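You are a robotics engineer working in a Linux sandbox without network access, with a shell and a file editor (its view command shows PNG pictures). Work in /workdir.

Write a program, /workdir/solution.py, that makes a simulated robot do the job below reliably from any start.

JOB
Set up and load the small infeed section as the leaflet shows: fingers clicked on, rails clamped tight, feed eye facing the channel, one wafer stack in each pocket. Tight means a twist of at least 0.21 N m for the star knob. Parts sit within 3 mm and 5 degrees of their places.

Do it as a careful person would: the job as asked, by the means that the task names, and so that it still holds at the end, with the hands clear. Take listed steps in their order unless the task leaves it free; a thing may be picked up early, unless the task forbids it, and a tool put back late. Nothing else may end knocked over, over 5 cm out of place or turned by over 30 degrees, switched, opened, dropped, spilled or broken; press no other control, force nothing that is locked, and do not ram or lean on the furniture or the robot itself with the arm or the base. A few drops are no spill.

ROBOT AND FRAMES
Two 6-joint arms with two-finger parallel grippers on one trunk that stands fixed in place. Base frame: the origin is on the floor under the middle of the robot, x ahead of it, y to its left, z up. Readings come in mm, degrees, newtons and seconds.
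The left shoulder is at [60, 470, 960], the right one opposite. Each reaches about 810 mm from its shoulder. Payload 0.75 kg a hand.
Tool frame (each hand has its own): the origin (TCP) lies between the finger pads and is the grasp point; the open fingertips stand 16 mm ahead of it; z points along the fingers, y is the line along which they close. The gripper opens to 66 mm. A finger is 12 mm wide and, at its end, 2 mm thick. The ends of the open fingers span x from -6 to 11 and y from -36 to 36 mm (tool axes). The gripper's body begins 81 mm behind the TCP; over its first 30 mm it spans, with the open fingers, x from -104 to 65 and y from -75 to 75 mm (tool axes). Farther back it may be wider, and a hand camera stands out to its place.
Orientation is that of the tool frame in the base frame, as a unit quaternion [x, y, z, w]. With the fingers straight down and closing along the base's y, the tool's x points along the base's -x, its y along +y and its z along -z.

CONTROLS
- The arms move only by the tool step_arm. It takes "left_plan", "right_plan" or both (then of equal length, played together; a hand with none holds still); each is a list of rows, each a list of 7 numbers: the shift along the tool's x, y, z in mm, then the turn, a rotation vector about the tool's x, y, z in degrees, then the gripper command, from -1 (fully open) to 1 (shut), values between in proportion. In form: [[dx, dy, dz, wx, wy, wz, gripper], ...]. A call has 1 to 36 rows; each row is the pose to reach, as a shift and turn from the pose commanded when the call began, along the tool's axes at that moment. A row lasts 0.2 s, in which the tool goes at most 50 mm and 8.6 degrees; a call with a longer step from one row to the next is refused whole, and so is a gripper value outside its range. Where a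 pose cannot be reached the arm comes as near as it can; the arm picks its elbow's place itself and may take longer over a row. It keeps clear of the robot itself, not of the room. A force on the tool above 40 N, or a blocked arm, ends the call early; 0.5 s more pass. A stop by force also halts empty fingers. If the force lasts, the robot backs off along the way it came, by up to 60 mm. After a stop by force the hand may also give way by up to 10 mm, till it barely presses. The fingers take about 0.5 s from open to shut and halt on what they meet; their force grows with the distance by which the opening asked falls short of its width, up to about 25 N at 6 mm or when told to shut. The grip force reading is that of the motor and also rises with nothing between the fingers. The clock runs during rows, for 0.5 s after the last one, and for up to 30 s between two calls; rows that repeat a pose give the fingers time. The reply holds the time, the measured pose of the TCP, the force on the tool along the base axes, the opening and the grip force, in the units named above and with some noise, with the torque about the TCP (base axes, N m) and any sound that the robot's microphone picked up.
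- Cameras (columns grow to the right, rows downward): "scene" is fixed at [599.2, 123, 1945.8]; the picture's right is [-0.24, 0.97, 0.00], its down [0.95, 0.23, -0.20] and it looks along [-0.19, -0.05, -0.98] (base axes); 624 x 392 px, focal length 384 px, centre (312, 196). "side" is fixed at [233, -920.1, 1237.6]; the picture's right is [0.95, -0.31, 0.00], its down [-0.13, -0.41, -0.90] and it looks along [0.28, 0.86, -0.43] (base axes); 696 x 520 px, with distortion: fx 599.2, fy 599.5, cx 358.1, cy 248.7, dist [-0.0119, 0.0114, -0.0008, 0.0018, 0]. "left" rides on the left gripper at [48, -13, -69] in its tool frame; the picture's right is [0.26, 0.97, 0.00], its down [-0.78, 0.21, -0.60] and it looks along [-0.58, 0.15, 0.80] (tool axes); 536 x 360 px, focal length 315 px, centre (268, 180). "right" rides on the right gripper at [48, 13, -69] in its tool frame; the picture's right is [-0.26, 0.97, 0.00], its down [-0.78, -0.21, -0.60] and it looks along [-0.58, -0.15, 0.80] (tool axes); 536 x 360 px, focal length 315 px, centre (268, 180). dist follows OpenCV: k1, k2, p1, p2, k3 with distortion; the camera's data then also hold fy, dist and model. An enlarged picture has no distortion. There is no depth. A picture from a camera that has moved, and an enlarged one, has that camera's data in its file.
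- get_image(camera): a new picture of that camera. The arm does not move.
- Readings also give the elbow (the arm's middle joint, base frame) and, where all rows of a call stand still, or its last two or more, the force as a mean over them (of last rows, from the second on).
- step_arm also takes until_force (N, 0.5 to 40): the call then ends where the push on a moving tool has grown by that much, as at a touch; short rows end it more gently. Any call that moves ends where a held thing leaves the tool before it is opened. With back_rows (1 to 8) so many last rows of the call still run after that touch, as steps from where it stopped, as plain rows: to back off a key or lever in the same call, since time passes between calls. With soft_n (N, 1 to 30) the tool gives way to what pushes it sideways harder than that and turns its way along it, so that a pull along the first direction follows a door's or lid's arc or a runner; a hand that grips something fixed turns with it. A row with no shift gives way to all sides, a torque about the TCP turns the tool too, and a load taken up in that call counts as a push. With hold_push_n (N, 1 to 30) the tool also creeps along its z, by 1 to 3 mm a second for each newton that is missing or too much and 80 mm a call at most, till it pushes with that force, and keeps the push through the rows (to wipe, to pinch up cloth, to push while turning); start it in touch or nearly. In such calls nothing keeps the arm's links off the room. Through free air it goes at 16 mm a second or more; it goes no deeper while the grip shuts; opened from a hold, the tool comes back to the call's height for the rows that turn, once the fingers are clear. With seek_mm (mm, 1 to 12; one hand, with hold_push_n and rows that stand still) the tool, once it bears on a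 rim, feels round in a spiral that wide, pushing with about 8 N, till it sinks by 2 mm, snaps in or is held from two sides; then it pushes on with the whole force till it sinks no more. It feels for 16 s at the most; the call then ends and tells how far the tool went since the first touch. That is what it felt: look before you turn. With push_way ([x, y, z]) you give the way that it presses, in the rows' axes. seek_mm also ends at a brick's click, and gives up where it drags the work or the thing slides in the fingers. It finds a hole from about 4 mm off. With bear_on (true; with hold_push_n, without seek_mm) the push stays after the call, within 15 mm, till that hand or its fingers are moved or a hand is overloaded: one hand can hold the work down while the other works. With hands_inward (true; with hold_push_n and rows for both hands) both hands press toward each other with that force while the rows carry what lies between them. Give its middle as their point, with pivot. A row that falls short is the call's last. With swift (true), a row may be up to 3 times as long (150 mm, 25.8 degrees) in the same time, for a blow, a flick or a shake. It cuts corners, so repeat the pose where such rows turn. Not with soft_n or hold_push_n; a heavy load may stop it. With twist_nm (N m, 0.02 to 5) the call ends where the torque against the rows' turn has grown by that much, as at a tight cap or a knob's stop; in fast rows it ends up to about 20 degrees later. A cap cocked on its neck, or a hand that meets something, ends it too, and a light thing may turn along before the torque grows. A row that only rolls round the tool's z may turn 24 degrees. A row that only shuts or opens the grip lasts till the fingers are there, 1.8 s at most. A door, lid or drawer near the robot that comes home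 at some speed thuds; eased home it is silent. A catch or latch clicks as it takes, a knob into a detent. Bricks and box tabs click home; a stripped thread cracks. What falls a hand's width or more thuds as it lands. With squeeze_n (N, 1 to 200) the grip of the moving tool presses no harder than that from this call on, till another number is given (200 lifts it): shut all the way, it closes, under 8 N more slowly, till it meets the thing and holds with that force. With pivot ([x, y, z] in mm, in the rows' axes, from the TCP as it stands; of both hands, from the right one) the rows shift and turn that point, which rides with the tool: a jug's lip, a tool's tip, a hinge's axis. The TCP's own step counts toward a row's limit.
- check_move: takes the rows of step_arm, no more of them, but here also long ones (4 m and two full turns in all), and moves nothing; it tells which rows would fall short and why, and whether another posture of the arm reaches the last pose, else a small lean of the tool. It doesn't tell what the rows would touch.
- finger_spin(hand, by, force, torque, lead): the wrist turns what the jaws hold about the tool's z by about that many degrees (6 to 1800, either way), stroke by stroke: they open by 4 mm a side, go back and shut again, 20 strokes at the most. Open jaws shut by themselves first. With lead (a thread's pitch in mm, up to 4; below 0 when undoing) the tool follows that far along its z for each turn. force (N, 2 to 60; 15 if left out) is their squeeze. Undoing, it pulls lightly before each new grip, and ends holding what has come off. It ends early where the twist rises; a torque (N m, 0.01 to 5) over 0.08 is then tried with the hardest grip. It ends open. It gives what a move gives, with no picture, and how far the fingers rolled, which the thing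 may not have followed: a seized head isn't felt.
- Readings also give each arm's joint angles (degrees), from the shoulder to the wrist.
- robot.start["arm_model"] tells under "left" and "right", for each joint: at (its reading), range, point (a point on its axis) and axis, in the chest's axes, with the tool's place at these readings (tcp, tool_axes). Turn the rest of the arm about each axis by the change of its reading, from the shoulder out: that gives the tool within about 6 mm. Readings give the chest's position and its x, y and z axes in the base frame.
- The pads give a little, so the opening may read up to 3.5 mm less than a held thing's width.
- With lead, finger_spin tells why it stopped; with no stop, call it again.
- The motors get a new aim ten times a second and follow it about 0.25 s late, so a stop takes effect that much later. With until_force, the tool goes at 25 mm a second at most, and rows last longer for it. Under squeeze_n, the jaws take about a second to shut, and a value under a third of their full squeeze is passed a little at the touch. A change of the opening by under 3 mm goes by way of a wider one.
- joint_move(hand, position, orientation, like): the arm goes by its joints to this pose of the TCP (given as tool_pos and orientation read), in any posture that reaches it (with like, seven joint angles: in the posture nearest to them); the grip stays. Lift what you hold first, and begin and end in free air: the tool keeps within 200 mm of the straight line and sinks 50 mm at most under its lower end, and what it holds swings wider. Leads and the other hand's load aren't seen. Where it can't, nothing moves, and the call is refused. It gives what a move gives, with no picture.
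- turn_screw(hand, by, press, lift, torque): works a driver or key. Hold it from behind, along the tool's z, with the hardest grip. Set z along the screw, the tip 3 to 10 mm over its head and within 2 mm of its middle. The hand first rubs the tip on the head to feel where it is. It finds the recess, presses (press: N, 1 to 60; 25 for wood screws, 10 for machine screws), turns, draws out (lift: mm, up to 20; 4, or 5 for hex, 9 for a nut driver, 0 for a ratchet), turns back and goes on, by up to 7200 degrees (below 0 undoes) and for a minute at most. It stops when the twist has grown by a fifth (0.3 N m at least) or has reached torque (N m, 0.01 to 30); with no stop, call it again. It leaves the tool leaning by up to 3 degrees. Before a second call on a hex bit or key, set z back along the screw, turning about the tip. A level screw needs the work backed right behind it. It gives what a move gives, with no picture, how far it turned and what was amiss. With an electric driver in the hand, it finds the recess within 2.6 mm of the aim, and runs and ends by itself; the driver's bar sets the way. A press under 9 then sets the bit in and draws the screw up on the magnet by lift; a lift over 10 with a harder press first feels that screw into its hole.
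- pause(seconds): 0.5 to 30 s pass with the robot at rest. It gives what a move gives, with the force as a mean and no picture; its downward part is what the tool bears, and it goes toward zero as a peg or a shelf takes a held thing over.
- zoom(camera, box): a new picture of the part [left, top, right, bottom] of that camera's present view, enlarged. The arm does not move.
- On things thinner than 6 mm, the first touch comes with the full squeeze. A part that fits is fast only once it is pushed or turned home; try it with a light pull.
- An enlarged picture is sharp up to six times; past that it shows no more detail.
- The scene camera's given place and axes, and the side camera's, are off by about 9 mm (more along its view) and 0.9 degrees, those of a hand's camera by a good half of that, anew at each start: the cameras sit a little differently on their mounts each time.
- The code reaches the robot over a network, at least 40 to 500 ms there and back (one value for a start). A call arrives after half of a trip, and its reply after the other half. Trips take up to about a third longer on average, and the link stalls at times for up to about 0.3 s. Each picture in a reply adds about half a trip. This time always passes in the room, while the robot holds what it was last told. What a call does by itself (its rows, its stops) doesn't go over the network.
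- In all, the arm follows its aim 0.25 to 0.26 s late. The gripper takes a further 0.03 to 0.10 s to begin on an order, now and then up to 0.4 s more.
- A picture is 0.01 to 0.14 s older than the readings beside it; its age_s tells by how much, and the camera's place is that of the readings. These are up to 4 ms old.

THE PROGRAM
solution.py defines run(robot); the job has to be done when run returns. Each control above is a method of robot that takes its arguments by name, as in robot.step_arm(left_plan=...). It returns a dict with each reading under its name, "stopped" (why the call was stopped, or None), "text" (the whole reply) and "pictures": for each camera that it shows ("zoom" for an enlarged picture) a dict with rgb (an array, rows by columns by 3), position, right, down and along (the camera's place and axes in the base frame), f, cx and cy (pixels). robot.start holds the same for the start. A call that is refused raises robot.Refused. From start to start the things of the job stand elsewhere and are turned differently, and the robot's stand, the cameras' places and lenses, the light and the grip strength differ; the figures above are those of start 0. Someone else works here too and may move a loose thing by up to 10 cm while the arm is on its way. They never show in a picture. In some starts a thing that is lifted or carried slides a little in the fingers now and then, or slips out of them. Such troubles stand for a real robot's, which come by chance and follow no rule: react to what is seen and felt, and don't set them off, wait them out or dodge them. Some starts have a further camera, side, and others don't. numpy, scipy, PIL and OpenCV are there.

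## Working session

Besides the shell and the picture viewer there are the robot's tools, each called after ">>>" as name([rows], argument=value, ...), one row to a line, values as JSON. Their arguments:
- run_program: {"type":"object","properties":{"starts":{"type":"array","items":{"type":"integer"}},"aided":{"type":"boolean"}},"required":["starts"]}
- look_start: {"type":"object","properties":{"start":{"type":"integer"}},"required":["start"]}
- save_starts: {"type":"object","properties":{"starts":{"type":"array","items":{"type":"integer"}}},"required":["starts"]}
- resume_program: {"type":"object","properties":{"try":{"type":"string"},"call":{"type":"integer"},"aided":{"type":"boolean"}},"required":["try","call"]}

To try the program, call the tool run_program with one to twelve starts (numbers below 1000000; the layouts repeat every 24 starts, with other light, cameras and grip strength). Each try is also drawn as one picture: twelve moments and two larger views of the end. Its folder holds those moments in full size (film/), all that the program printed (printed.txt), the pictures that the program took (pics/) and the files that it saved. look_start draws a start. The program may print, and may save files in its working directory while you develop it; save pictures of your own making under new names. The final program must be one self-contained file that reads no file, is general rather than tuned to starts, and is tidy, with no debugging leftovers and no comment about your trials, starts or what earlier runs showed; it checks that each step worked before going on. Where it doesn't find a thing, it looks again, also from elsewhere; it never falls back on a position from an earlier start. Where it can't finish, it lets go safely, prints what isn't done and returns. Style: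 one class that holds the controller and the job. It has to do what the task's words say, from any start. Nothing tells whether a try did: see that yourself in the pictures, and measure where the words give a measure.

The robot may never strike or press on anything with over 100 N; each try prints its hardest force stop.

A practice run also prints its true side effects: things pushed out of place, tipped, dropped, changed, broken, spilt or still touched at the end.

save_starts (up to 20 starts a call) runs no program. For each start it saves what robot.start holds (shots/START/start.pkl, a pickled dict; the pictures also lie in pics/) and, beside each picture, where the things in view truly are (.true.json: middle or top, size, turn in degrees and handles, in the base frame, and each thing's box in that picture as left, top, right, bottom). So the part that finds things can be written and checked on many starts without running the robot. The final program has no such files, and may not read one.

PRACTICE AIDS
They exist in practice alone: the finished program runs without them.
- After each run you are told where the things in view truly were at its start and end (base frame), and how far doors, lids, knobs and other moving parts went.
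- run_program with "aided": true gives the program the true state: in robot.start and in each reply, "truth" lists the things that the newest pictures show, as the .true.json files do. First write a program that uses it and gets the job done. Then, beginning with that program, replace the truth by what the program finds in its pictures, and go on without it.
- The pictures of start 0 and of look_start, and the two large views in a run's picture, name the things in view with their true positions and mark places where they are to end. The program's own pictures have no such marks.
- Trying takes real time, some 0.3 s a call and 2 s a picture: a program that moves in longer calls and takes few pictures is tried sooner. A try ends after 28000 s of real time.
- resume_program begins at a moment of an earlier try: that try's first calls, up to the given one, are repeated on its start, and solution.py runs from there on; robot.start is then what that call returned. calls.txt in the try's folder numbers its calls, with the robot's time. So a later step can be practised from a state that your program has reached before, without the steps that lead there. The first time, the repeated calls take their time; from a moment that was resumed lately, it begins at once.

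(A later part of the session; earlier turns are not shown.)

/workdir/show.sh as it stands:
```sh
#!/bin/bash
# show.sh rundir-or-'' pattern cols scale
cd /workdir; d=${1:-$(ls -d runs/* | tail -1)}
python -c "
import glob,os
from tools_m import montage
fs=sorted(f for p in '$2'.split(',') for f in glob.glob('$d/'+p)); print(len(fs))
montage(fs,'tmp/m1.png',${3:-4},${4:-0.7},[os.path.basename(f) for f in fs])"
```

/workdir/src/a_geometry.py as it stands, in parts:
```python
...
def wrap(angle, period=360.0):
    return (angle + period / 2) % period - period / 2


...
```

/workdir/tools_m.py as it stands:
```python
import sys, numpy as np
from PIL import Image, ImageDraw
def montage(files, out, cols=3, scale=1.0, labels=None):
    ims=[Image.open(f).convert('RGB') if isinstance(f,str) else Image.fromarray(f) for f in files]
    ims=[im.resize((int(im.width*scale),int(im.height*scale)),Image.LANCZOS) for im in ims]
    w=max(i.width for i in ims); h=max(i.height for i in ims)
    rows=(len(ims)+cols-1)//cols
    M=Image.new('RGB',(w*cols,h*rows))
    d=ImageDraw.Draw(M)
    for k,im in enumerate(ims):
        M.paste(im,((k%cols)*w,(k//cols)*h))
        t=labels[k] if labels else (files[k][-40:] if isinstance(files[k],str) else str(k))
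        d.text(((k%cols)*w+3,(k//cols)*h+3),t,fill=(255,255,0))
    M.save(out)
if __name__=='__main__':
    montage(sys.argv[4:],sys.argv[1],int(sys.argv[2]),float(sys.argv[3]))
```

```bash
cd /workdir && cat src/d_control.py
```

```text
def mask_out(view, bodies, pose, margin=3):
    """Marks what these convex bodies, given by their corners, cover in the picture."""
    for corners in bodies:
        hull = cv2.convexHull(np.clip(pixels(view, apply(pose, corners)), -2e4, 2e4).astype(np.int32))
        cv2.fillConvexPoly(view.covered, hull, 1)
        cv2.polylines(view.covered, [hull], True, 1, 2 * margin)


def rough_bed(view):
    """The bed's middle to a few centimetres, by its yellow carriers and red post, and a score for that find."""
    x, y = np.meshgrid(np.arange(200, 900, 2.0), np.arange(-700, 700, 2.0), indexing="ij")

    def colours(height):
        uv = pixels(view, apply(inverse(view.pose), np.dstack([x, y, np.full_like(x, TABLE + height)])))
        return np.moveaxis(cv2.remap(view.rgb, uv.astype(np.float32), None, cv2.INTER_LINEAR) + 12, -1, 0)

    def patch(image, size, at=(0, 0)):
        return np.roll(cv2.blur(image, (size[1] // 2 | 1, size[0] // 2 | 1)), [-int(a) // 2 for a in at], (0, 1))

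    r, g, b = colours(40)
    yellow, blue = np.clip((np.minimum(r, 1.15 * g) - b) / r - 0.2, 0, 0.3), np.clip((b - r) / b - 0.08, 0, 0.15)
    r, g, b = colours(60)
    red = np.clip((r - np.maximum(g, b)) / r - 0.15, 0, 0.3)
    score = (sum(patch(yellow, (16, 26), (0, 78 * k)) for k in range(-3, 4)) + 3 * patch(red, (22, 28), (88, -40))
             - 30 * patch(blue, (150, 520)))
    best = np.argmax(score)
    return shift(x.flat[best], y.flat[best], TABLE), float(score.flat[best])


class Infeed:
    """The controller and the job."""

    def __init__(self, robot):
        self.robot = robot
        self.arms = [SimpleNamespace(name=hand, grip=-1.0, errors=np.zeros(24), way=np.zeros(6), sag=np.zeros(6), part=None, bias=np.zeros(3),
                                     columns=slice(6 + 24 * k, 30 + 24 * k), aim_known=False)
                     for k, hand in enumerate(HANDS)]
        self.note(robot.start)
        for arm in self.arms:
            arm.aim = tool_pose(arm.name, arm.joints)
        self.sightings = []
        self.bed = self.bed_guess = None
        self.error_sizes = np.r_[20, 20, 1, 0.05, 0.05, 2, ERROR_SIZES, ERROR_SIZES]
        self.doubt = np.diag(self.error_sizes ** 2)

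    # ------------------------------------------------------------------------ readings

    def note(self, reply):
        self.reply = reply
        for arm in self.arms:
            joints = np.delete(reply[arm.name + "_joint angles"], 2)
            rates = joint_rates(arm.name, joints)[:3]
            rest = reply[arm.name + "_tool_pos"] + arm.bias - tool_pose(arm.name, joints)[:3, 3]
            arm.joints = joints + rates.T @ np.linalg.solve(rates @ rates.T + 5 * np.eye(3), rest)
            arm.opening = reply[arm.name + "_opening"]

    def true_joints(self, arm, joints):
        return joints + arm.errors[:6] + arm.errors[6:12] * weight_torques(arm.name, joints)

    def tool(self, arm, joints=None):
        """Where the tool truly is at these joint readings."""
        joints = self.true_joints(arm, arm.joints if joints is None else joints)
        return tool_pose(arm.name, joints) @ nudge(arm.errors[12:18])

    def mount(self, arm):
        return CAMERA_MOUNTS[arm.name] @ nudge(arm.errors[18:])

    def joints_at(self, arm, pose):
        """The joint readings at which the tool truly has this pose."""
        joints = joints_for(arm.name, pose @ inverse(nudge(arm.errors[12:18]))) - arm.errors[:6]
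        return joints - arm.errors[6:12] * weight_torques(arm.name, joints)

    # ------------------------------------------------------------------------ moving

    def play(self, plans, **options):
        """Sends each arm through its list of commanded poses; tells whether it got to the end."""
        moves = [list(map(between, [arm.aim, *aims], aims)) for arm, aims in plans]
        sizes = np.linalg.norm(np.reshape(moves, (len(plans), -1, 2, 3)), axis=-1) / [48, 8.2] / (3 if options.get('swift') else 1)
        pieces = np.maximum(1, np.ceil(sizes.max((0, 2)))).astype(int)
        rows = [[start @ nudge(move * (k + 1) / count) for start, move, count in zip([arm.aim, *aims], steps, pieces)
                 for k in range(count)] for (arm, aims), steps in zip(plans, moves)]
        for first in range(0, len(rows[0]), 36):
            orders = {}
            for (arm, _), aims in zip(plans, rows):
                aims = aims[first:first + 36]
                orders[arm.name + "_plan"] = [[*between(arm.aim, aim).tolist(), float(arm.grip)] for aim in aims]
                arm.aim = aims[-1]
            self.note(self.robot.step_arm(**orders, **options))
            if self.reply["stopped"] or "out of reach" in self.reply["text"] or "hold_push_n" in options:
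                for arm, _ in plans:
                    arm.aim, arm.aim_known = self.aims_for(arm, [arm.joints])[0], False
                return False
        return True

    def aims_for(self, arm, path, force=(0, 0, 0)):
        """Commanded poses that lead the joints along the path in spite of sag and friction, pressing with `force`."""
        aims = []
        for before, joints in zip([arm.joints, *path], path):
            arm.way = np.clip(arm.way + (joints - before) / 0.05, -1, 1)
            sag, slack = dead_band(arm.name, joints)
            press = GIVE * (np.asarray(force) @ joint_rates(arm.name, joints)[:3]) / RAD / 1000
            aims.append(tool_pose(arm.name, joints - sag - arm.sag + arm.way * slack + press))
        return aims

    def follow(self, *paths, **options):
        """Moves each arm along its path of joint readings and leaves it at ease."""
        plans = []
        for arm, path in paths:
            aims = self.aims_for(arm, [*path, path[-1], path[-1]])
            arm.way, arm.joints = np.zeros(6), path[-1]
            plans.append((arm, aims + self.aims_for(arm, path[-1:])))
        return self.play(plans, **options)

    def line(self, arm, start, goal, pace):
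        """Joint readings along a straight way at `pace` mm a row, slowing down at its end."""
        move = between(start, goal)
        count = int(max(np.linalg.norm(move[:3]), 4 * np.linalg.norm(move[3:])) / pace) + 1
        shares = np.r_[np.arange(1, count), count - 0.35, count] / count
        return [self.joints_at(arm, start @ nudge(move * share)) for share in shares]

    def glide(self, arm, goal, pace=20.0, **options):
        return self.follow((arm, self.line(arm, self.tool(arm), goal, pace)), **options)

    def settle(self, arm, goal, within=(0.6, 0.6, 1.5), tries=4):
        """Corrects the tool's place until it is within so many mm of the goal along each base axis."""
        for _ in range(tries):
            miss = goal[:3, 3] - self.tool(arm)[:3, 3]
            if np.linalg.norm(miss / within) < 1:
                return True
            self.follow((arm, [self.joints_at(arm, goal)]))
        return False

    def find_aim(self, arm):
        """After a call that ended early, a move by the joints makes the commanded pose known again."""
        if not arm.aim_known:
            arm.way = np.zeros(6)
            aim = self.aims_for(arm, [arm.joints])[0]
            self.note(self.robot.joint_move(
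                hand=arm.name, position=aim[:3, 3].tolist(), like=np.insert(arm.joints, 2, 0).tolist(),
                orientation=Rotation.from_matrix(aim[:3, :3]).as_quat().tolist()))
            arm.aim, arm.aim_known = aim, True

    def set_jaws(self, arm, opening, rows=2, **options):
        arm.grip = float(np.clip(1 - opening / 33, -1, 1))
        self.play([(arm, [arm.aim] * rows)], **options)

    def travel(self, arm, goal, height=900):
        self.find_aim(arm)
        here = self.tool(arm)
        ends = [shift(z=max(0, height - pose[2, 3])) @ pose for pose in (here, goal)]
        first, last = (self.joints_at(arm, pose) for pose in ends)
        count = int(np.linalg.norm((last - first) * [1.6, 1.8, 1.5, 1, 1, 1]) / 7) + 1
        over = [self.tool(arm, joints) for joints in np.linspace(first, last, count + 1)[1:]]
        path = [self.joints_at(arm, shift(z=max(0, height - pose[2, 3])) @ pose) for pose in over]
        path = self.line(arm, here, ends[0], 30) + path + self.line(arm, ends[1], goal, 20)
        return self.follow((arm, path))

    # ------------------------------------------------------------------------ looking

    def look(self, arm, at=None, size=100.0):
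        """A picture from the hand's camera, enlarged to show `size` mm round the point `at`."""
        if at is None:
            view = arm.wide = view_of(self.robot.get_image(camera=arm.name)["pictures"][arm.name])
        else:
            seen = apply(inverse(self.tool(arm) @ self.mount(arm)), at)
            half = arm.wide.size / 2 * np.clip(size * arm.wide.f / seen[2] / arm.wide.size[1], 1 / 6, 0.9)
            middle = np.clip(pixels(arm.wide, seen), half, arm.wide.size - half)
            frame = np.r_[middle - half, middle + half].astype(int).tolist()
            view = view_of(self.robot.zoom(camera=arm.name, box=frame)["pictures"]["zoom"])
        view.joints = joints_for(arm.name, view.read @ inverse(CAMERA_MOUNTS[arm.name]))
        arm.bias = arm.bias + 0.15 * np.clip((tool_pose(arm.name, view.joints) - tool_pose(arm.name, arm.joints))[:3, 3], -1, 1)
        arm.joints = view.joints
        view.arm, view.pose = arm, self.tool(arm, view.joints) @ self.mount(arm)
        mask_out(view, jaw_bodies(arm.opening), inverse(self.mount(arm)), int(view.f / 70))
        return view

    def expected(self, arm, joints):
        """The pose of the bed (or, with no joints, of the jaws) in the hand's camera, and its rates by the errors."""
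        rates = np.zeros((6, len(self.error_sizes)))
        own = rates[:, arm.columns]
        if joints is None:
            own[:, 18:] = -adjoint(self.mount(arm))
            return inverse(self.mount(arm)), rates
        frames = [inverse(self.bed) @ frame for frame in link_frames(arm.name, self.true_joints(arm, joints))]
        origins, axes = joint_lines(arm.name, frames)
        tool = frames[-1] @ nudge(arm.errors[12:18])
        camera = tool @ self.mount(arm)
        by_joint = np.r_[np.cross(origins, axes).T * RAD, axes.T]
        own[:] = -np.c_[by_joint, by_joint * weight_torques(arm.name, joints), adjoint(tool), adjoint(camera)]
        rates[:, :6] = np.eye(6)
        return inverse(camera), rates

    def learn(self, arm, joints, fit, blur):
        """Takes in one more sighting and works out the bed's pose and the arms' errors from all of them."""
        soften = np.linalg.inv(2 * np.eye(6) + fit.weight @ blur)
        self.sightings.append(SimpleNamespace(arm=arm, joints=joints, pose=fit.pose, weight=soften @ fit.weight,
                                              pull=soften @ fit.pull))
        for _ in range(3 if len(self.sightings) < 24 else 1):
            weight = np.diag(self.error_sizes ** -2.0)
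            pull = -weight @ np.concatenate([between(self.bed_guess, self.bed), *(a.errors for a in self.arms)])
            for seen in self.sightings:
                pose, rates = self.expected(seen.arm, seen.joints)
                tug = seen.pull - seen.weight @ between(seen.pose, pose)
                seen.misfit = tug @ np.linalg.solve(seen.weight + 0.01 * np.eye(6), tug)
                trust = 1 / np.sqrt(1 + seen.misfit / 20)
                weight += trust * rates.T @ seen.weight @ rates
                pull += trust * rates.T @ tug
            self.doubt = np.linalg.inv(weight)
            change = self.doubt @ pull
            self.bed = self.bed @ nudge(change[:6])
            for each in self.arms:
                each.errors = each.errors + change[each.columns]

    def sight_jaws(self, arm):
        view = self.look(arm)
        view.covered[:] = 0
        guess, rates = self.expected(arm, None)
        fit = search(view, jaw_lines(arm.opening), guess, rates @ self.doubt @ rates.T + spread(0.5, 0.1))
        if fit.support > 0.6:
            self.learn(arm, None, fit, spread(0.1, 0.1))
        return fit

    def sight_bed(self, view):
        guess, rates = self.expected(view.arm, view.joints)
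        blur = spread(0.5, 0.15, inverse(guess))
        fit = search(view, BED, guess, rates @ self.doubt @ rates.T + 4 * blur)
        if fit.support > 0.5 and fit.count > 60:
            self.learn(view.arm, view.joints, fit, blur)
        return fit

    def viewpoints(self, arm, target, distance, lowest=880):
        """Tool poses from which the hand's camera has a free view of the target, each with its joint readings."""
        spot = apply(self.mount(arm), distance * unit(np.array([0, -0.27, 1])))
        outward = heading(target - shoulder(arm.name))
        found = []
        for swing, tilt, roll in itertools.product((-45, 0, 45), (-25, -10, 15, 35), range(-150, 151, 30)):
            axes = turn("z", outward + swing) @ turn("y", 180 - tilt) @ turn("z", roll)
            pose = pose_of(target - axes[:3, :3] @ spot, axes)
            joints = self.joints_at(arm, pose)
            if joint_room(joints) > 6 and abs(joints[3]) < 80 and min(pose[2, 3], apply(pose, [-130, 0, -100])[2]) > lowest:
                found.append((pose, joints))
        return found

    def calibrate(self, arm):
        """Looks at the jaws, and at the bed from those poses that tell most about the arm's errors."""
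        for opening in (24, 66):
            self.set_jaws(arm, opening)
            self.sight_jaws(arm)
        for k in range(6):
            target = apply(self.bed, [0, -HANDS[arm.name] * (190, 110)[k % 2], 45])
            choices = self.viewpoints(arm, target, (330, 260, 230, 200)[min(k, 3)], 930 if k == 0 else 865)

            def gain(choice):
                pose, rates = self.expected(arm, choice[1])
                return np.linalg.slogdet(spread(0.7, 0.2, inverse(pose)) + rates @ self.doubt @ rates.T)[1]

            self.travel(arm, max(choices, key=gain)[0], 940 if k == 0 else 900)
            self.sight_bed(self.look(arm))

    def rest(self, arm):
        self.travel(arm, self.tool(arm, np.array([0, -15, 100, 0, 90, 0.0])))
```

```bash
cd /workdir && cat dev/debug.py dev/load.py dev/e2.py dev/r_rails.py dev/r.py
```

```text
import pickle, time, traceback
np.set_printoptions(precision=2, suppress=True, linewidth=220)
_out = open('out.txt', 'w')
def P(*a): print(*a, file=_out, flush=True)
def draw(view, fits, scale=1):
    im = cv2.resize(view.rgb.astype(np.uint8), None, fx=scale, fy=scale, interpolation=cv2.INTER_CUBIC)
    for fit in fits:
        if not fit.count: continue
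        uv = (pixels(view, apply(fit.pose, fit.points)) + .5) * scale - .5
        for p, m in zip(uv, fit.met): cv2.circle(im, (int(p[0] * 16), int(p[1] * 16)), 16, (0, 255, 0) if m else (255, 0, 255), -1, cv2.LINE_AA, 4)
    return im
def slim(view, **kw):
    return dict(rgb=view.rgb.astype(np.uint8), f=view.f, cx=view.centre[0] + .5, cy=view.centre[1] + .5, position=view.read[:3, 3], right=view.read[:3, 0], down=view.read[:3, 1], along=view.read[:3, 2],
                pose=view.pose, covered=np.packbits(view.covered > 0), hand=view.arm.name if view.arm else None, joints=getattr(view, 'joints', None), **kw)
def extra(reply):
    return [l for l in reply['text'].split('\n') if not l.startswith(('left_', 'right_', 'chest', 'time_s')) and 'joints allow' not in l]
class Timed:
    def __init__(s, r): s.r = r; s.start = r.start; s.Refused = r.Refused; s.t = {}; s.n = 0; s.truth = r.start.get('truth'); s.t0 = time.time()
    def __getattr__(s, name):
        def f(**kw):
            t = time.time(); s.n += 1; out = getattr(s.r, name)(**kw); e = s.t.setdefault(name, [0, 0]); e[0] += 1; e[1] += time.time() - t
            if name in ('get_image', 'zoom'): s.truth = out.get('truth')
            return out
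        return f
    def report(s): return {k: (n, round(t)) for k, (n, t) in s.t.items()}, round(time.time() - s.t0), round(time.process_time())
def checkpoint(s, tag):
    for a in s.arms:
        if hasattr(a, 'wide'): a.wide = SimpleNamespace(size=a.wide.size, f=a.wide.f, centre=a.wide.centre)
    pickle.dump({k: v for k, v in s.__dict__.items() if k not in ('robot', 'data')}, open(f'cp_{s.robot.n}.pkl', 'wb')); P('CHECKPOINT', tag, s.robot.n, s.reply['time_s'])
def restore(s, path):
    s.__dict__.update(pickle.load(open(path, 'rb'))); s.robot.n = int(path.split('_')[-1][:-4])
def side(s, p, tag, mag=6, cam='side'):
    if not hasattr(s, 'fixed_' + cam): v = view_of(s.robot.get_image(camera=cam)['pictures'][cam]); setattr(s, 'fixed_' + cam, SimpleNamespace(size=v.size, f=v.f, centre=v.centre, read=v.read))
    v = getattr(s, 'fixed_' + cam); h = v.size / 2 / mag; m = np.clip(pixels(v, apply(inverse(v.read), p)), h, v.size - h)
    im = s.robot.zoom(camera=cam, box=np.r_[m - h, m + h].astype(int).tolist())['pictures']['zoom']['rgb']; save(tag, im)
_count = [0]
def save(tag, im): _count[0] += 1; cv2.imwrite(f'v{_count[0]:03d}_{tag}.jpg', np.asarray(im, np.uint8)[..., ::-1])
def state(s, arm, tag, ref=None):
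    r = s.reply; n = arm.name; T = s.tool(arm)
    P(' ', tag, r['time_s'], 'pos', T[:3, 3] - (0 if ref is None else ref[:3, 3]), '' if ref is None else between(ref, T)[3:], 'F', r[n + '_force'], 'T', r[n + '_torque'], 'op', r[n + '_opening'], r[n + '_gripper_force'], r['stopped'] or '', extra(r) or '')
def near(s, p):
    t = min(s.robot.truth or [dict(centre=[0, 0, 0], yaw=0, tilt=0, name='')], key=lambda t: np.linalg.norm(np.array(t['centre']) - p)); return t['name'][-6:], t['centre'], t['yaw'], t['tilt']
import pickle,time,sys,glob,os
for f in sorted(glob.glob('/workdir/src/a*.py'))+['/workdir/src/b_arm.py','/workdir/src/b2_parts.py']+sorted(glob.glob('/workdir/src/c*.py')): exec(compile(open(f).read(),f,'exec'))
exec(compile(''.join(open(f).read() for f in sorted(glob.glob('/workdir/src/[de]*.py'))),'cls','exec'))
sys.path[:0]=['/workdir','/workdir/dev']
from tools_m import montage
exec(open('/workdir/dev/debug.py').read().replace("open('out.txt', 'w')","sys.stdout"))
def unslim(d):
    v=view_of(d); v.pose=d['pose']; v.covered=np.unpackbits(d['covered'])[:v.covered.size].reshape(v.covered.shape).copy(); v.arm=None; return v
PAD = np.array([3.0, 0, 8])
SH = {k: make_shape(G, k) for k in ('finger', 'knob', 'eye', 'rail', 'stack')}
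def grip_pose(at, yaw, tilt): return shift(*at) @ turn('z', yaw) @ turn('y', 180 - tilt) @ shift(*-PAD)
class Dev(Infeed):
    def fit_part(s, arm, kind, T, sd=3, yaw=3, at=(0, 0, 0), size=90):
        v = s.look(arm, apply(T, at), size); f = search(v, SH[kind], inverse(v.pose) @ T, spread((sd, sd, .7), (.2, .2, yaw)))
        N = v.pose @ f.pose; P('  fit', kind, round(f.support, 2), between(T, N)); save('part', draw(v, [f])); return N
    def fit_held(s, arm, kind, H):
        v = s.look(arm, (s.tool(arm) @ H)[:3, 3], 70); v.covered[:] = 0; M = s.mount(arm)
        scr = [solid(b, drawn=False).planes[0] @ M for b in jaw_bodies(arm.opening)]
        f = search(v, SH[kind], inverse(M) @ H, spread((2, .5, 2), (1.5, 4, 1.5), inverse(H) @ shift(*PAD)), scr)
        N = M @ f.pose; d = between(shift(*PAD), N @ inverse(H) @ shift(*PAD)); W = s.tool(arm) @ N
        P('  held', round(f.support, 2), f.count, d, 'world', W[:3, 3], 'tilt %.1f' % angle_between(W[:3, 2], UP), near(s, W[:3, 3])); save('held', draw(v, [f])); return N
    def setup(s):
        for arm in s.arms: s.rest(arm)
        r = s.robot.get_image(camera='scene'); s.things = {tuple(t['centre']): t for t in r['truth'] + s.robot.start['truth']}
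        v = view_of(r['pictures']['scene']); v.pose = v.read
        s.bed, sc = rough_bed(v); s.bed_guess = s.bed
        for arm in s.arms: s.calibrate(arm); s.rest(arm)
        P(between(np.eye(4), s.bed)); checkpoint(s, 'cal')
    def thing(s, x, y):
        t = min(s.things.values(), key=lambda t: np.hypot(t['centre'][0] - x, t['centre'][1] - y)); return shift(*t['centre']) @ turn('z', t['yaw'])
    def pick(s, arm, kind, T, grips, opening, **kw):
        g = max(grips, key=lambda g: min(joint_room(s.joints_at(arm, T @ g)), 25) - .02 * abs(s.joints_at(arm, T @ g)[3])); P('PICK', kind, s.joints_at(arm, T @ g))
        s.set_jaws(arm, 66); s.travel(arm, shift(z=45) @ T @ g); T = s.fit_part(arm, kind, T)
        s.set_jaws(arm, opening); s.glide(arm, shift(z=25) @ T @ g, 8); s.settle(arm, shift(z=25) @ T @ g, (1, 1, 4)); s.glide(arm, T @ g, 6); state(s, arm, 'down', T @ g); s.settle(arm, T @ g); state(s, arm, 'settled', T @ g)
        s.set_jaws(arm, 0, 3, **kw); state(s, arm, 'shut', T @ g); H = s.fit_held(arm, kind, inverse(s.tool(arm)) @ T)
        s.glide(arm, shift(z=70) @ T @ g); state(s, arm, 'up', T @ g); return s.fit_held(arm, kind, H)
def run(robot):
    s = Dev(Timed(robot))
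    try:
        restore(s, '/workdir/runs/013_start6/cp_47.pkl')
        for (x, y), sx, tilt in (((371, -101), 46.5, 45), ((271, -31), -46.5, 10)):
            T = s.thing(x, y); T = T if T[1, 0] > 0 else T @ turn('z', 180); Hs = []
            for arm in s.arms:
                sg = -HANDS[arm.name]; g = grip_pose((sg * 232, 0, 3.5), 90 + 90 * sg, tilt); P(s.joints_at(arm, T @ g))
                s.set_jaws(arm, 66); s.travel(arm, shift(z=60) @ T @ g); T = s.fit_part(arm, 'rail', T, 2, .5, (sg * 200, 0, 0), 150)
                s.set_jaws(arm, 50); s.glide(arm, shift(z=20) @ T @ g, 8); s.glide(arm, T @ g, 6); s.settle(arm, T @ g); state(s, arm, 'settled', T @ g)
            for arm in s.arms: arm.grip = 1.0
            s.play([(arm, [arm.aim] * 3) for arm in s.arms])
            Hs = [s.fit_held(arm, 'rail', inverse(s.tool(arm)) @ T) for arm in s.arms]
            def carry(A, B, pace, tag):
                mv = between(A, B); n = int(np.linalg.norm(mv[:3]) / pace) + 1
                Ts = [A @ nudge(mv * k / n) for k in np.r_[np.arange(1, n), n - .35, n]]
                s.follow(*[(arm, [s.joints_at(arm, X @ inverse(H)) for X in Ts]) for arm, H in zip(s.arms, Hs)])
                for arm, H in zip(s.arms, Hs): state(s, arm, tag, B @ inverse(H)); P('      dq', arm.joints - s.joints_at(arm, B @ inverse(H)))
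                return B
            goal = s.bed @ shift(sx, 0, 54) @ turn('z', 90)
            A = carry(T, shift(z=100) @ T, 10, 'up'); Hs = [s.fit_held(arm, 'rail', H) for arm, H in zip(s.arms, Hs)]
            A = carry(A, shift(z=55) @ goal, 15, 'over'); Hs = [s.fit_held(arm, 'rail', H) for arm, H in zip(s.arms, Hs)]
            A = carry(A, shift(z=35) @ goal, 4, 'hover')
            for k in range(3):
                for arm, H in zip(s.arms, Hs): arm.sag = arm.sag + .5 * (arm.joints - s.joints_at(arm, A @ inverse(H)))
                A = carry(A, A, 4, 'settle')
            A = carry(A, shift(z=20) @ goal, 3, 'in'); side(s, apply(goal, [-156, 0, 20]), 'in', 4); P(near(s, goal[:3, 3]))
            if all(s.tool(arm)[2, 3] < (A @ inverse(H))[2, 3] + 4 for arm, H in zip(s.arms, Hs)): A = carry(A, shift(z=-1) @ goal, 4, 'down')
            else: checkpoint(s, 'stuck'); break
            for arm in s.arms: arm.grip = 1 - 50 / 33; arm.sag[:] = 0
            s.play([(arm, [arm.aim] * 3) for arm in s.arms])
            A = carry(A, shift(z=70) @ goal, 15, 'off'); side(s, apply(goal, [-156, 0, 20]), 'in', 4); P(near(s, goal[:3, 3]))
        checkpoint(s, 'rails')
    except Exception: P(traceback.format_exc())
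    P(s.robot.report())
def run(robot):
    s = Dev(Timed(robot)); data = []
    try:
        restore(s, '/workdir/runs/016_start6/cp_206.pkl'); arm = s.arms[0]
        out = heading(s.goal[:3, 3] - shoulder('left')); c = s.c
        G_ = lambda a, dz=0: grip_pose(c + [0, 0, dz], out + a, 0)
        A = 128.5
        s.glide(arm, shift(z=40) @ s.tool(arm)); s.travel(arm, G_(A, 20), 860); s.glide(arm, G_(A), 6)
        for k in range(8):
            state(s, arm, 'start', G_(A))
            s.set_jaws(arm, 26.5, 1)
            ok = s.follow((arm, [s.joints_at(arm, G_(a, -.5)) for a in np.linspace(A, -A, 14)[1:]]), twist_nm=0.4, swift=True); state(s, arm, 'end', G_(-A))
            if not ok: s.note(s.robot.pause(seconds=.5)); state(s, arm, 'pause', G_(-A))
            s.set_jaws(arm, 44, 1); s.look(arm, c, 60); t = near(s, c); P(t); c[2] = t[1][2] + 8
            if not ok and t[1][2] < 819: break
            s.follow((arm, [s.joints_at(arm, G_(a)) for a in np.linspace(-A, A, 12)[1:]]), swift=True)
        a0 = wrap(heading(-s.tool(arm)[:, 0]) - out); a1 = a0 + 51.4 * round((80 - a0) / 51.4); s.find_aim(arm)
        s.follow((arm, [s.joints_at(arm, G_(a)) for a in np.linspace(a0, a1, 12)[1:]]), swift=True); s.a1 = a1
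        s.c = c; checkpoint(s, 'turned')
        s.set_jaws(arm, 0, 1); state(s, arm, 'shut', G_(a1))
        for d in (2, 4, 6, 8, 10, 13, 16, 20, 25, 30, 36, 42, 50, 60, 70, 80):
            s.play([(arm, s.aims_for(arm, [s.joints_at(arm, G_(a1 - d))] * 3))]); state(s, arm, 'twist %d' % d, G_(a1)); s.look(arm, c, 60); P(near(s, c))
    except Exception: P(traceback.format_exc())
    P(s.robot.report())
```

```bash
cd /workdir && ls runs pics tmp | head -150; ls shots/0 shots/0/pics; cat shots/0/pics/*scene*.true.json | head -c 2500
```

```text
pics:

runs:
002_start0
003_start0
004_start0
005_start0
006_start0
007_start0
007_start12
007_start15
007_start6
008_start0
009_start0
009_start5
009_start9
010_start0
010_start5
010_start9
011_start0
012_start6
013_start6
014_start6
015_start6
016_start6
017_start6

tmp:
bed.pkl
fits.pkl
jaw.pkl
layouts.pkl
m1.png
m2.png
m3.png
shots/0:
pics
start.pkl

shots/0/pics:
000_left.json
000_left.png
000_left.true.json
000_right.json
000_right.png
000_right.true.json
000_scene.json
000_scene.png
000_scene.true.json
000_side.json
000_side.png
000_side.true.json
{"time_s": 0.0, "things": [{"name": "short guide rail", "centre": [377.0, -34.0, 749.0], "size": [500.0, 40.0, 18.0], "yaw": -94.0, "tilt": 0, "foot_top_z": [740.0, 758.0], "box": [204, 161, 359, 219]}, {"name": "short guide rail", "centre": [459.0, 10.0, 749.0], "size": [500.0, 40.0, 18.0], "yaw": -90.0, "tilt": 0, "foot_top_z": [740.0, 758.0], "box": [209, 193, 368, 244]}, {"name": "small wafer stack", "centre": [578.0, -315.0, 764.0], "size": [52.0, 48.0, 48.0], "yaw": -43.0, "tilt": 0, "foot_top_z": [740.0, 788.0], "box": [164, 219, 188, 241]}, {"name": "small wafer stack", "centre": [478.0, -369.0, 764.0], "size": [52.0, 48.0, 48.0], "yaw": 111.0, "tilt": 0, "foot_top_z":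 [740.0, 788.0], "box": [157, 186, 180, 204]}, {"name": "small wafer stack", "centre": [448.0, -478.0, 764.0], "size": [52.0, 48.0, 48.0], "yaw": -47.0, "tilt": 0, "foot_top_z": [740.0, 788.0], "box": [127, 167, 151, 188]}, {"name": "small wafer stack", "centre": [405.0, -347.0, 764.0], "size": [52.0, 48.0, 48.0], "yaw": -89.0, "tilt": 0, "foot_top_z": [740.0, 788.0], "box": [171, 166, 194, 184]}, {"name": "small wafer stack", "centre": [774.0, -312.0, 764.0], "size": [52.0, 48.0, 48.0], "yaw": -152.0, "tilt": 0, "foot_top_z": [740.0, 788.0], "box": [147, 283, 168, 305]}, {"name": "small wafer stack", "centre": [673.0, -373.0, 764.0], "size": [52.0, 48.0, 48.0], "yaw": -14.0, "tilt": 0, "foot_top_z": [740.0, 788.0], "box": [136, 244, 160, 267]}, {"name": "pusher finger", "centre": [655.0, 353.0, 764.0], "size": [24.0, 15.0, 49.0], "yaw": -80.0, "tilt": 0, "foot_top_z": [740.0, 789.0], "box": [379, 304, 388, 311]}, {"name": "pusher finger", "centre": [517.0, 495.0, 764.0], "size": [24.0, 15.0, 49.0], "yaw": 12.0, "tilt": 0, "foot_top_z": [740.0, 789.0], "box": [435, 269, 445, 277]}, {"name": "pusher finger", "centre": [747.0, 413.0, 764.0], "size": [24.0, 15.0, 49.0], "yaw": 25.0, "tilt": 0, "foot_top_z": [740.0, 789.0], "box": [394, 339, 403, 349]}, {"name": "pusher finger", "centre": [694.0, 295.0, 764.0], "size": [24.0, 15.0, 49.0], "yaw": 61.0, "tilt": 0, "foot_top_z": [740.0, 789.0], "box": [357, 312, 366, 321]}, {"name": "pusher finger", "centre": [378.0, 474.0, 764.0], "size": [24.0, 15.0, 49.0], "yaw": -145.0, "tilt": 0, "foot_top_z": [740.0, 789.0], "box": [435, 223, 446, 232]}, {"name": "pusher finger", "centre": [387.0, 337.0, 764.0], "size": [24.0, 15.0, 49.0], "yaw": 129.0, "tilt": 0, "foot_top_z": [740.0, 789.0], "box": [390, 215, 400, 224]}, {"name": "pusher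 finger", "ce
```

View /workdir/start0/pics/000_side.png

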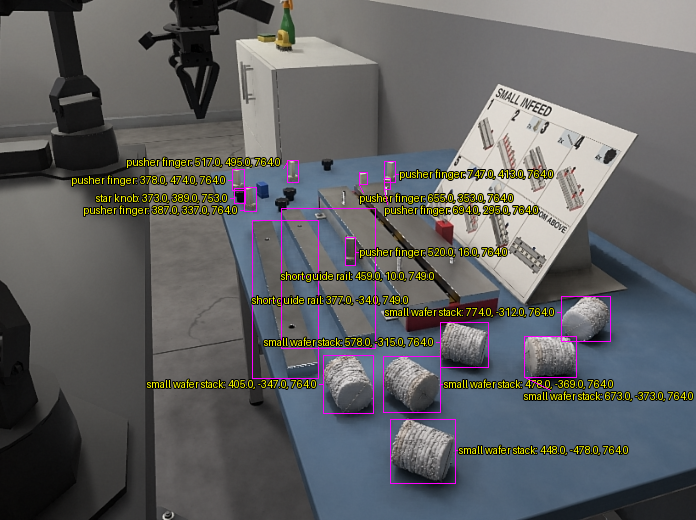

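```bash
cd /workdir && for d in runs/002_start0 runs/003_start0 runs/004_start0; do echo $d; ls $d $d/pics | tr '\n' ' '; echo; done
```

```text
runs/002_start0
runs/002_start0: calls.txt film film.png pics printed.txt solution.py  runs/002_start0/pics: 000_left.json 000_left.png 000_right.json 000_right.png 000_scene.json 000_scene.png 000_side.json 000_side.png 001_zoom.json 001_zoom.png 002_zoom.json 002_zoom.png 003_zoom.json 003_zoom.png 004_zoom.json 004_zoom.png 005_zoom.json 005_zoom.png 006_zoom.json 006_zoom.png 007_zoom.json 007_zoom.png 
runs/003_start0
runs/003_start0: calls.txt film film.png pics printed.txt solution.py  runs/003_start0/pics: 000_left.json 000_left.png 000_right.json 000_right.png 000_scene.json 000_scene.png 000_side.json 000_side.png 003_right.json 003_right.png 004_zoom.json 004_zoom.png 005_zoom.json 005_zoom.png 006_zoom.json 006_zoom.png 007_zoom.json 007_zoom.png 008_zoom.json 008_zoom.png 009_zoom.json 009_zoom.png 010_zoom.json 010_zoom.png 012_zoom.json 012_zoom.png 014_left.json 014_left.png 
runs/004_start0
runs/004_start0: calls.txt film film.png pics printed.txt solution.py  runs/004_start0/pics: 000_left.json 000_left.png 000_right.json 000_right.png 000_scene.json 000_scene.png 000_side.json 000_side.png 003_right.json 003_right.png 004_zoom.json 004_zoom.png 005_zoom.json 005_zoom.png 006_zoom.json 006_zoom.png 007_zoom.json 007_zoom.png 008_zoom.json 008_zoom.png 010_zoom.json 010_zoom.png 011_zoom.json 011_zoom.png 012_zoom.json 012_zoom.png 013_zoom.json 013_zoom.png 014_zoom.json 014_zoom.png 015_zoom.json 015_zoom.png 016_zoom.json 016_zoom.png 018_left.json 018_left.png 019_zoom.json 019_zoom.png 020_zoom.json 020_zoom.png 021_zoom.json 021_zoom.png 022_zoom.json 022_zoom.png 023_zoom.json 023_zoom.png 
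```

```bash
cd /workdir && ./show.sh runs/003_start0 'pics/*zoom.png' 3 0.7
```

```text
8
```

View /workdir/tmp/m1.png

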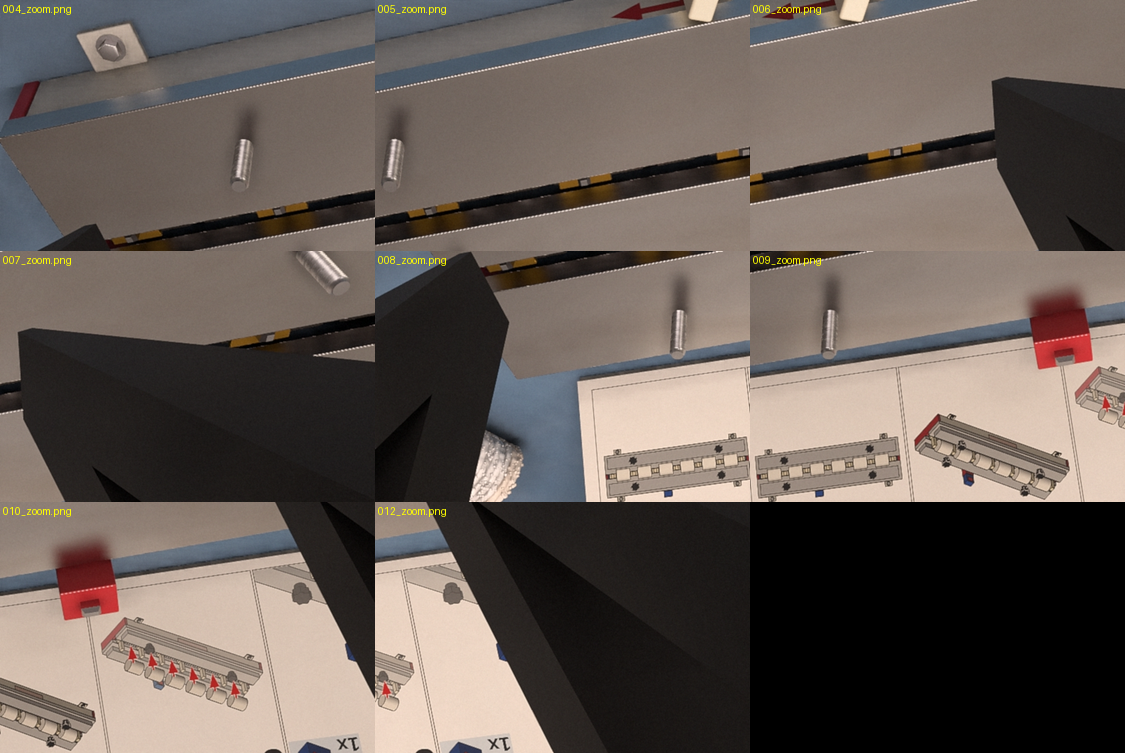

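```bash
cd /workdir && python -c "
import cv2
a=cv2.imread('runs/003_start0/pics/008_zoom.png'); b=cv2.imread('runs/003_start0/pics/009_zoom.png')
a=cv2.resize(a[245:360,320:536],None,fx=5,fy=5,interpolation=cv2.INTER_CUBIC); cv2.imwrite('tmp/m1.png',a)
"; ./show.sh runs/004_start0 'pics/0[01]*zoom.png' 4 0.55 >/dev/null; cp tmp/m1.png tmp/m2.png;  python -c "
import cv2
a=cv2.imread('runs/003_start0/pics/008_zoom.png'); b=cv2.imread('runs/003_start0/pics/009_zoom.png')
a=cv2.resize(a[245:360,320:536],None,fx=5,fy=5,interpolation=cv2.INTER_CUBIC); cv2.imwrite('tmp/m1.png',a)
"
```

```text
(no output)
```

View /workdir/tmp/m1.png

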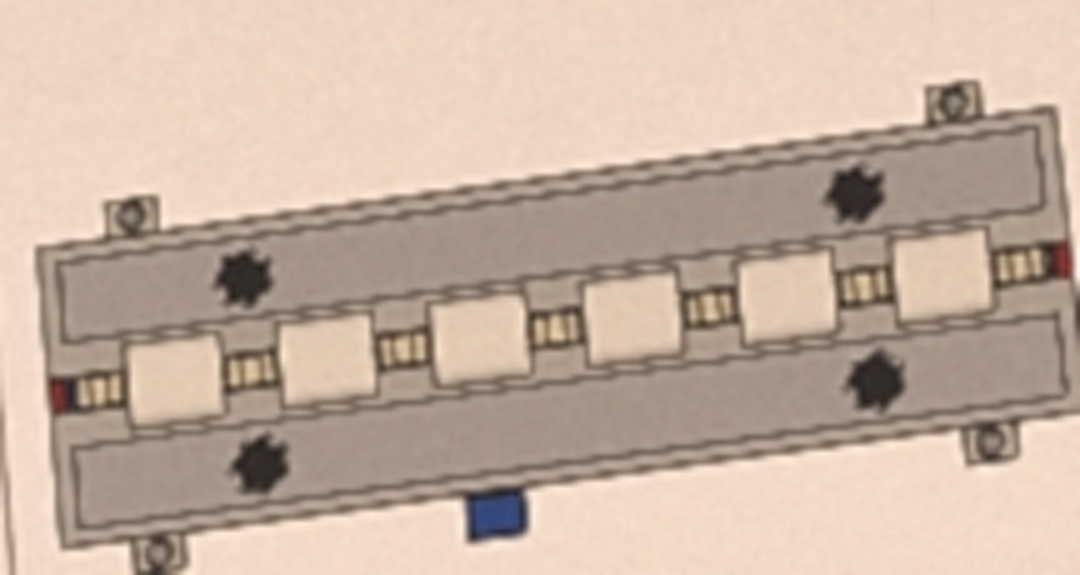

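View /workdir/tmp/m2.png

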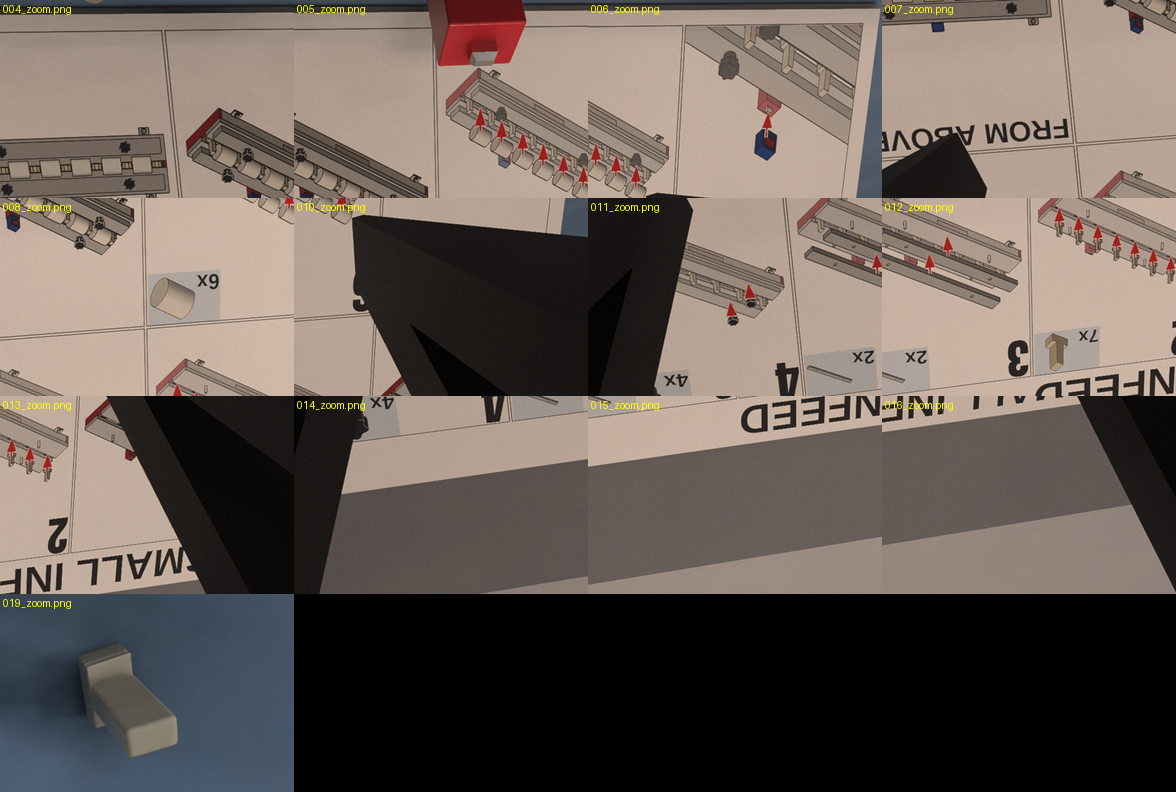

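```bash
cd /workdir
cat > dev/t13.py <<'E'
exec(open('/workdir/dev/load.py').read())
fs=[]
for k in range(20):
    s=pickle.load(open(f'shots/{k}/start.pkl','rb'))
    print(k,{c:(p['rgb'].shape[1],round(p['f']),'D' if 'dist' in p else '') for c,p in s['pictures'].items()},np.round(s['pictures']['scene']['position']),s['left_tool_pos'],s['right_tool_pos'])
print([j['range'] for j in s['arm_model']['left']['joints']] if 'joints' in s['arm_model']['left'] else s['arm_model']['left'])
print(s.keys())
L=pickle.load(open('tmp/layouts.pkl','rb'))
for n in ('rail','stack','finger','knob'):
    a=np.array([[*t['centre'][:2],t['centre'][0]-b[0,3],t['centre'][1]-b[1,3],wrap(t['yaw']-90,180)] for b,ts in L.values() for t in ts if n in t['name']]); print(n,a.min(0),a.max(0))
montage([f'shots/{k}/pics/000_left.png' for k in range(20)],'tmp/m1.png',5,0.55,[str(k) for k in range(20)])
E
python dev/t13.py
```

```text
0 {'scene': (624, 384, ''), 'right': (536, 315, ''), 'left': (536, 315, ''), 'side': (696, 599, 'D')} [ 599.  123. 1946.] [294.1, 198.4, 1113.5] [282.7, -64.6, 1062.9]
1 {'scene': (624, 370, ''), 'right': (536, 315, ''), 'left': (536, 315, ''), 'side': (696, 575, 'D')} [ 195. -110. 1911.] [420.1, 391.0, 1035.0] [350.8, -47.4, 981.4]
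2 {'scene': (624, 538, ''), 'right': (536, 315, ''), 'left': (536, 315, ''), 'side': (696, 653, 'D')} [  40. -100. 2284.] [419.7, 356.3, 1060.3] [350.7, -45.5, 980.7]
3 {'scene': (624, 496, ''), 'right': (536, 315, ''), 'left': (536, 315, ''), 'side': (696, 606, 'D')} [ 165. -135. 1922.] [421.7, 317.6, 1047.3] [351.5, -37.6, 981.2]
4 {'scene': (624, 447, ''), 'right': (536, 315, ''), 'left': (536, 315, ''), 'side': (696, 680, 'D')} [ 129.  427. 2190.] [329.3, 259.6, 1108.5] [353.2, -27.0, 1003.6]
5 {'scene': (624, 333, ''), 'right': (536, 315, ''), 'left': (536, 315, ''), 'side': (696, 637, 'D')} [ 319.  427. 1853.] [342.1, 322.3, 1022.0] [286.3, -45.9, 1039.3]
6 {'scene': (624, 390, ''), 'right': (536, 315, ''), 'left': (536, 315, ''), 'side': (696, 604, 'D')} [ 515.   23. 1999.] [301.4, 186.4, 1111.0] [287.9, -36.0, 1041.1]
7 {'scene': (624, 335, ''), 'right': (536, 315, ''), 'left': (536, 315, ''), 'side': (696, 649, 'D')} [ 278.  343. 1884.] [376.0, 251.6, 1027.5] [351.1, -43.8, 980.9]
8 {'scene': (624, 387, ''), 'right': (536, 315, ''), 'left': (536, 315, ''), 'side': (696, 673, 'D')} [ 184. -136. 1940.] [445.8, 379.3, 1023.8] [351.6, -36.7, 979.9]
9 {'scene': (624, 538, ''), 'right': (536, 315, ''), 'left': (536, 315, ''), 'side': (696, 623, 'D')} [  45.   19. 2267.] [333.8, 252.7, 1087.7] [340.6, -95.3, 981.0]
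10 {'scene': (624, 442, ''), 'right': (536, 315, ''), 'left': (536, 315, ''), 'side': (696, 713, 'D')} [ 180.  -32. 1932.] [394.8, 386.3, 1077.6] [289.5, -13.0, 1049.7]
11 {'scene': (624, 478, ''), 'right': (536, 315, ''), 'left': (536, 315, ''), 'side': (696, 650, 'D')} [  22.  205. 2308.] [316.8, 158.5, 1068.7] [344.6, -80.2, 1011.3]
12 {'scene': (624, 409, ''), 'right': (536, 315, ''), 'left': (536, 315, ''), 'side': (696, 648, 'D')} [ 582. -173. 1972.] [331.1, 127.2, 1057.5] [369.7, -194.9, 1029.8]
13 {'scene': (624, 462, ''), 'right': (536, 315, ''), 'left': (536, 315, ''), 'side': (696, 605, 'D')} [ 568.  -16. 1931.] [316.7, 159.0, 1056.2] [335.0, -115.0, 1035.0]
14 {'scene': (624, 400, ''), 'right': (536, 315, ''), 'left': (536, 315, ''), 'side': (696, 683, 'D')} [ 605.  -50. 1980.] [390.1, 401.6, 1073.4] [352.9, -20.3, 980.8]
15 {'scene': (624, 430, ''), 'right': (536, 315, ''), 'left': (536, 315, ''), 'side': (696, 616, 'D')} [ 805. -812. 1477.] [378.5, 297.0, 1048.6] [346.2, -73.8, 981.0]
16 {'scene': (624, 538, ''), 'right': (536, 315, ''), 'left': (536, 315, ''), 'side': (696, 597, 'D')} [  52.   58. 2262.] [372.4, 190.6, 1003.6] [272.1, -99.2, 1068.5]
17 {'scene': (624, 448, ''), 'right': (536, 315, ''), 'left': (536, 315, ''), 'side': (696, 568, 'D')} [  71. -265. 1895.] [302.5, 184.2, 1101.8] [339.3, -101.3, 1019.4]
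18 {'scene': (624, 538, ''), 'right': (536, 315, ''), 'left': (536, 315, ''), 'side': (696, 681, 'D')} [ 493.  -91. 2293.] [367.1, 201.9, 1035.6] [331.2, -126.1, 1039.0]
19 {'scene': (624, 433, ''), 'right': (536, 315, ''), 'left': (536, 315, ''), 'side': (696, 625, 'D')} [ 695. -820. 1599.] [318.2, 156.7, 1030.1] [332.2, -122.6, 1013.2]
{'at': [50.54, 9.62, 0.0, 83.4, -0.04, 87.74, 50.47], 'range': [[-175.0, 175.0], [-104.0, 70.0], [0.0, 0.0], [2.0, 178.0], [-175.0, 175.0], [-105.0, 126.0], [-175.0, 175.0]], 'point': [[60.0, 470.0, -48.0], [60.0, 470.0, 0.0], [60.0, 470.0, 0.0], [129.2, 386.0, 285.8], [256.1, 231.8, 275.3], [319.6, 154.7, 270.0], [318.7, 155.8, 165.2]], 'axis': [[0.0, 0.0, -1.0], [0.772, 0.6356, 0.0], [0.0, 0.0, 0.0], [0.772, 0.6356, 0.0], [-0.6347, 0.771, 0.0528], [0.7721, 0.6355, 0.0006], [0.0081, -0.0108, 0.9999]], 'slides': [False, False, False, False, False, False, False], 'tcp': [318.1, 156.8, 70.3], 'tool_axes': [[-1.0, 0.0003, 0.0073], [0.0004, 0.9999, 0.0108], [-0.0073, 0.0108, -0.9999]]}
dict_keys(['stopped', 'text', 'time_s', 'left_tool_pos', 'left_orientation', 'left_force', 'left_torque', 'left_opening', 'left_gripper_force', 'left_joint angles', 'left_elbow', 'right_tool_pos', 'right_orientation', 'right_force', 'right_torque', 'right_opening', 'right_gripper_force', 'right_joint angles', 'right_elbow', 'chest position', 'chest axes', 'pictures', 'arm_model'])
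rail [ 271.   -137.   -237.97  -93.16   -4.  ] [ 459.    123.   -127.17   83.45    4.  ]
stack [ 291.   -602.   -243.85 -539.51  -90.  ] [774.   -63.   214.78 -91.69  86.  ]
finger [ 265.    -58.   -268.65  -38.51  -90.  ] [755.   604.   231.94 555.87  86.  ]
knob [ 340.    153.   -232.19  222.93  -88.  ] [728.   522.   172.24 517.31  55.  ]
```

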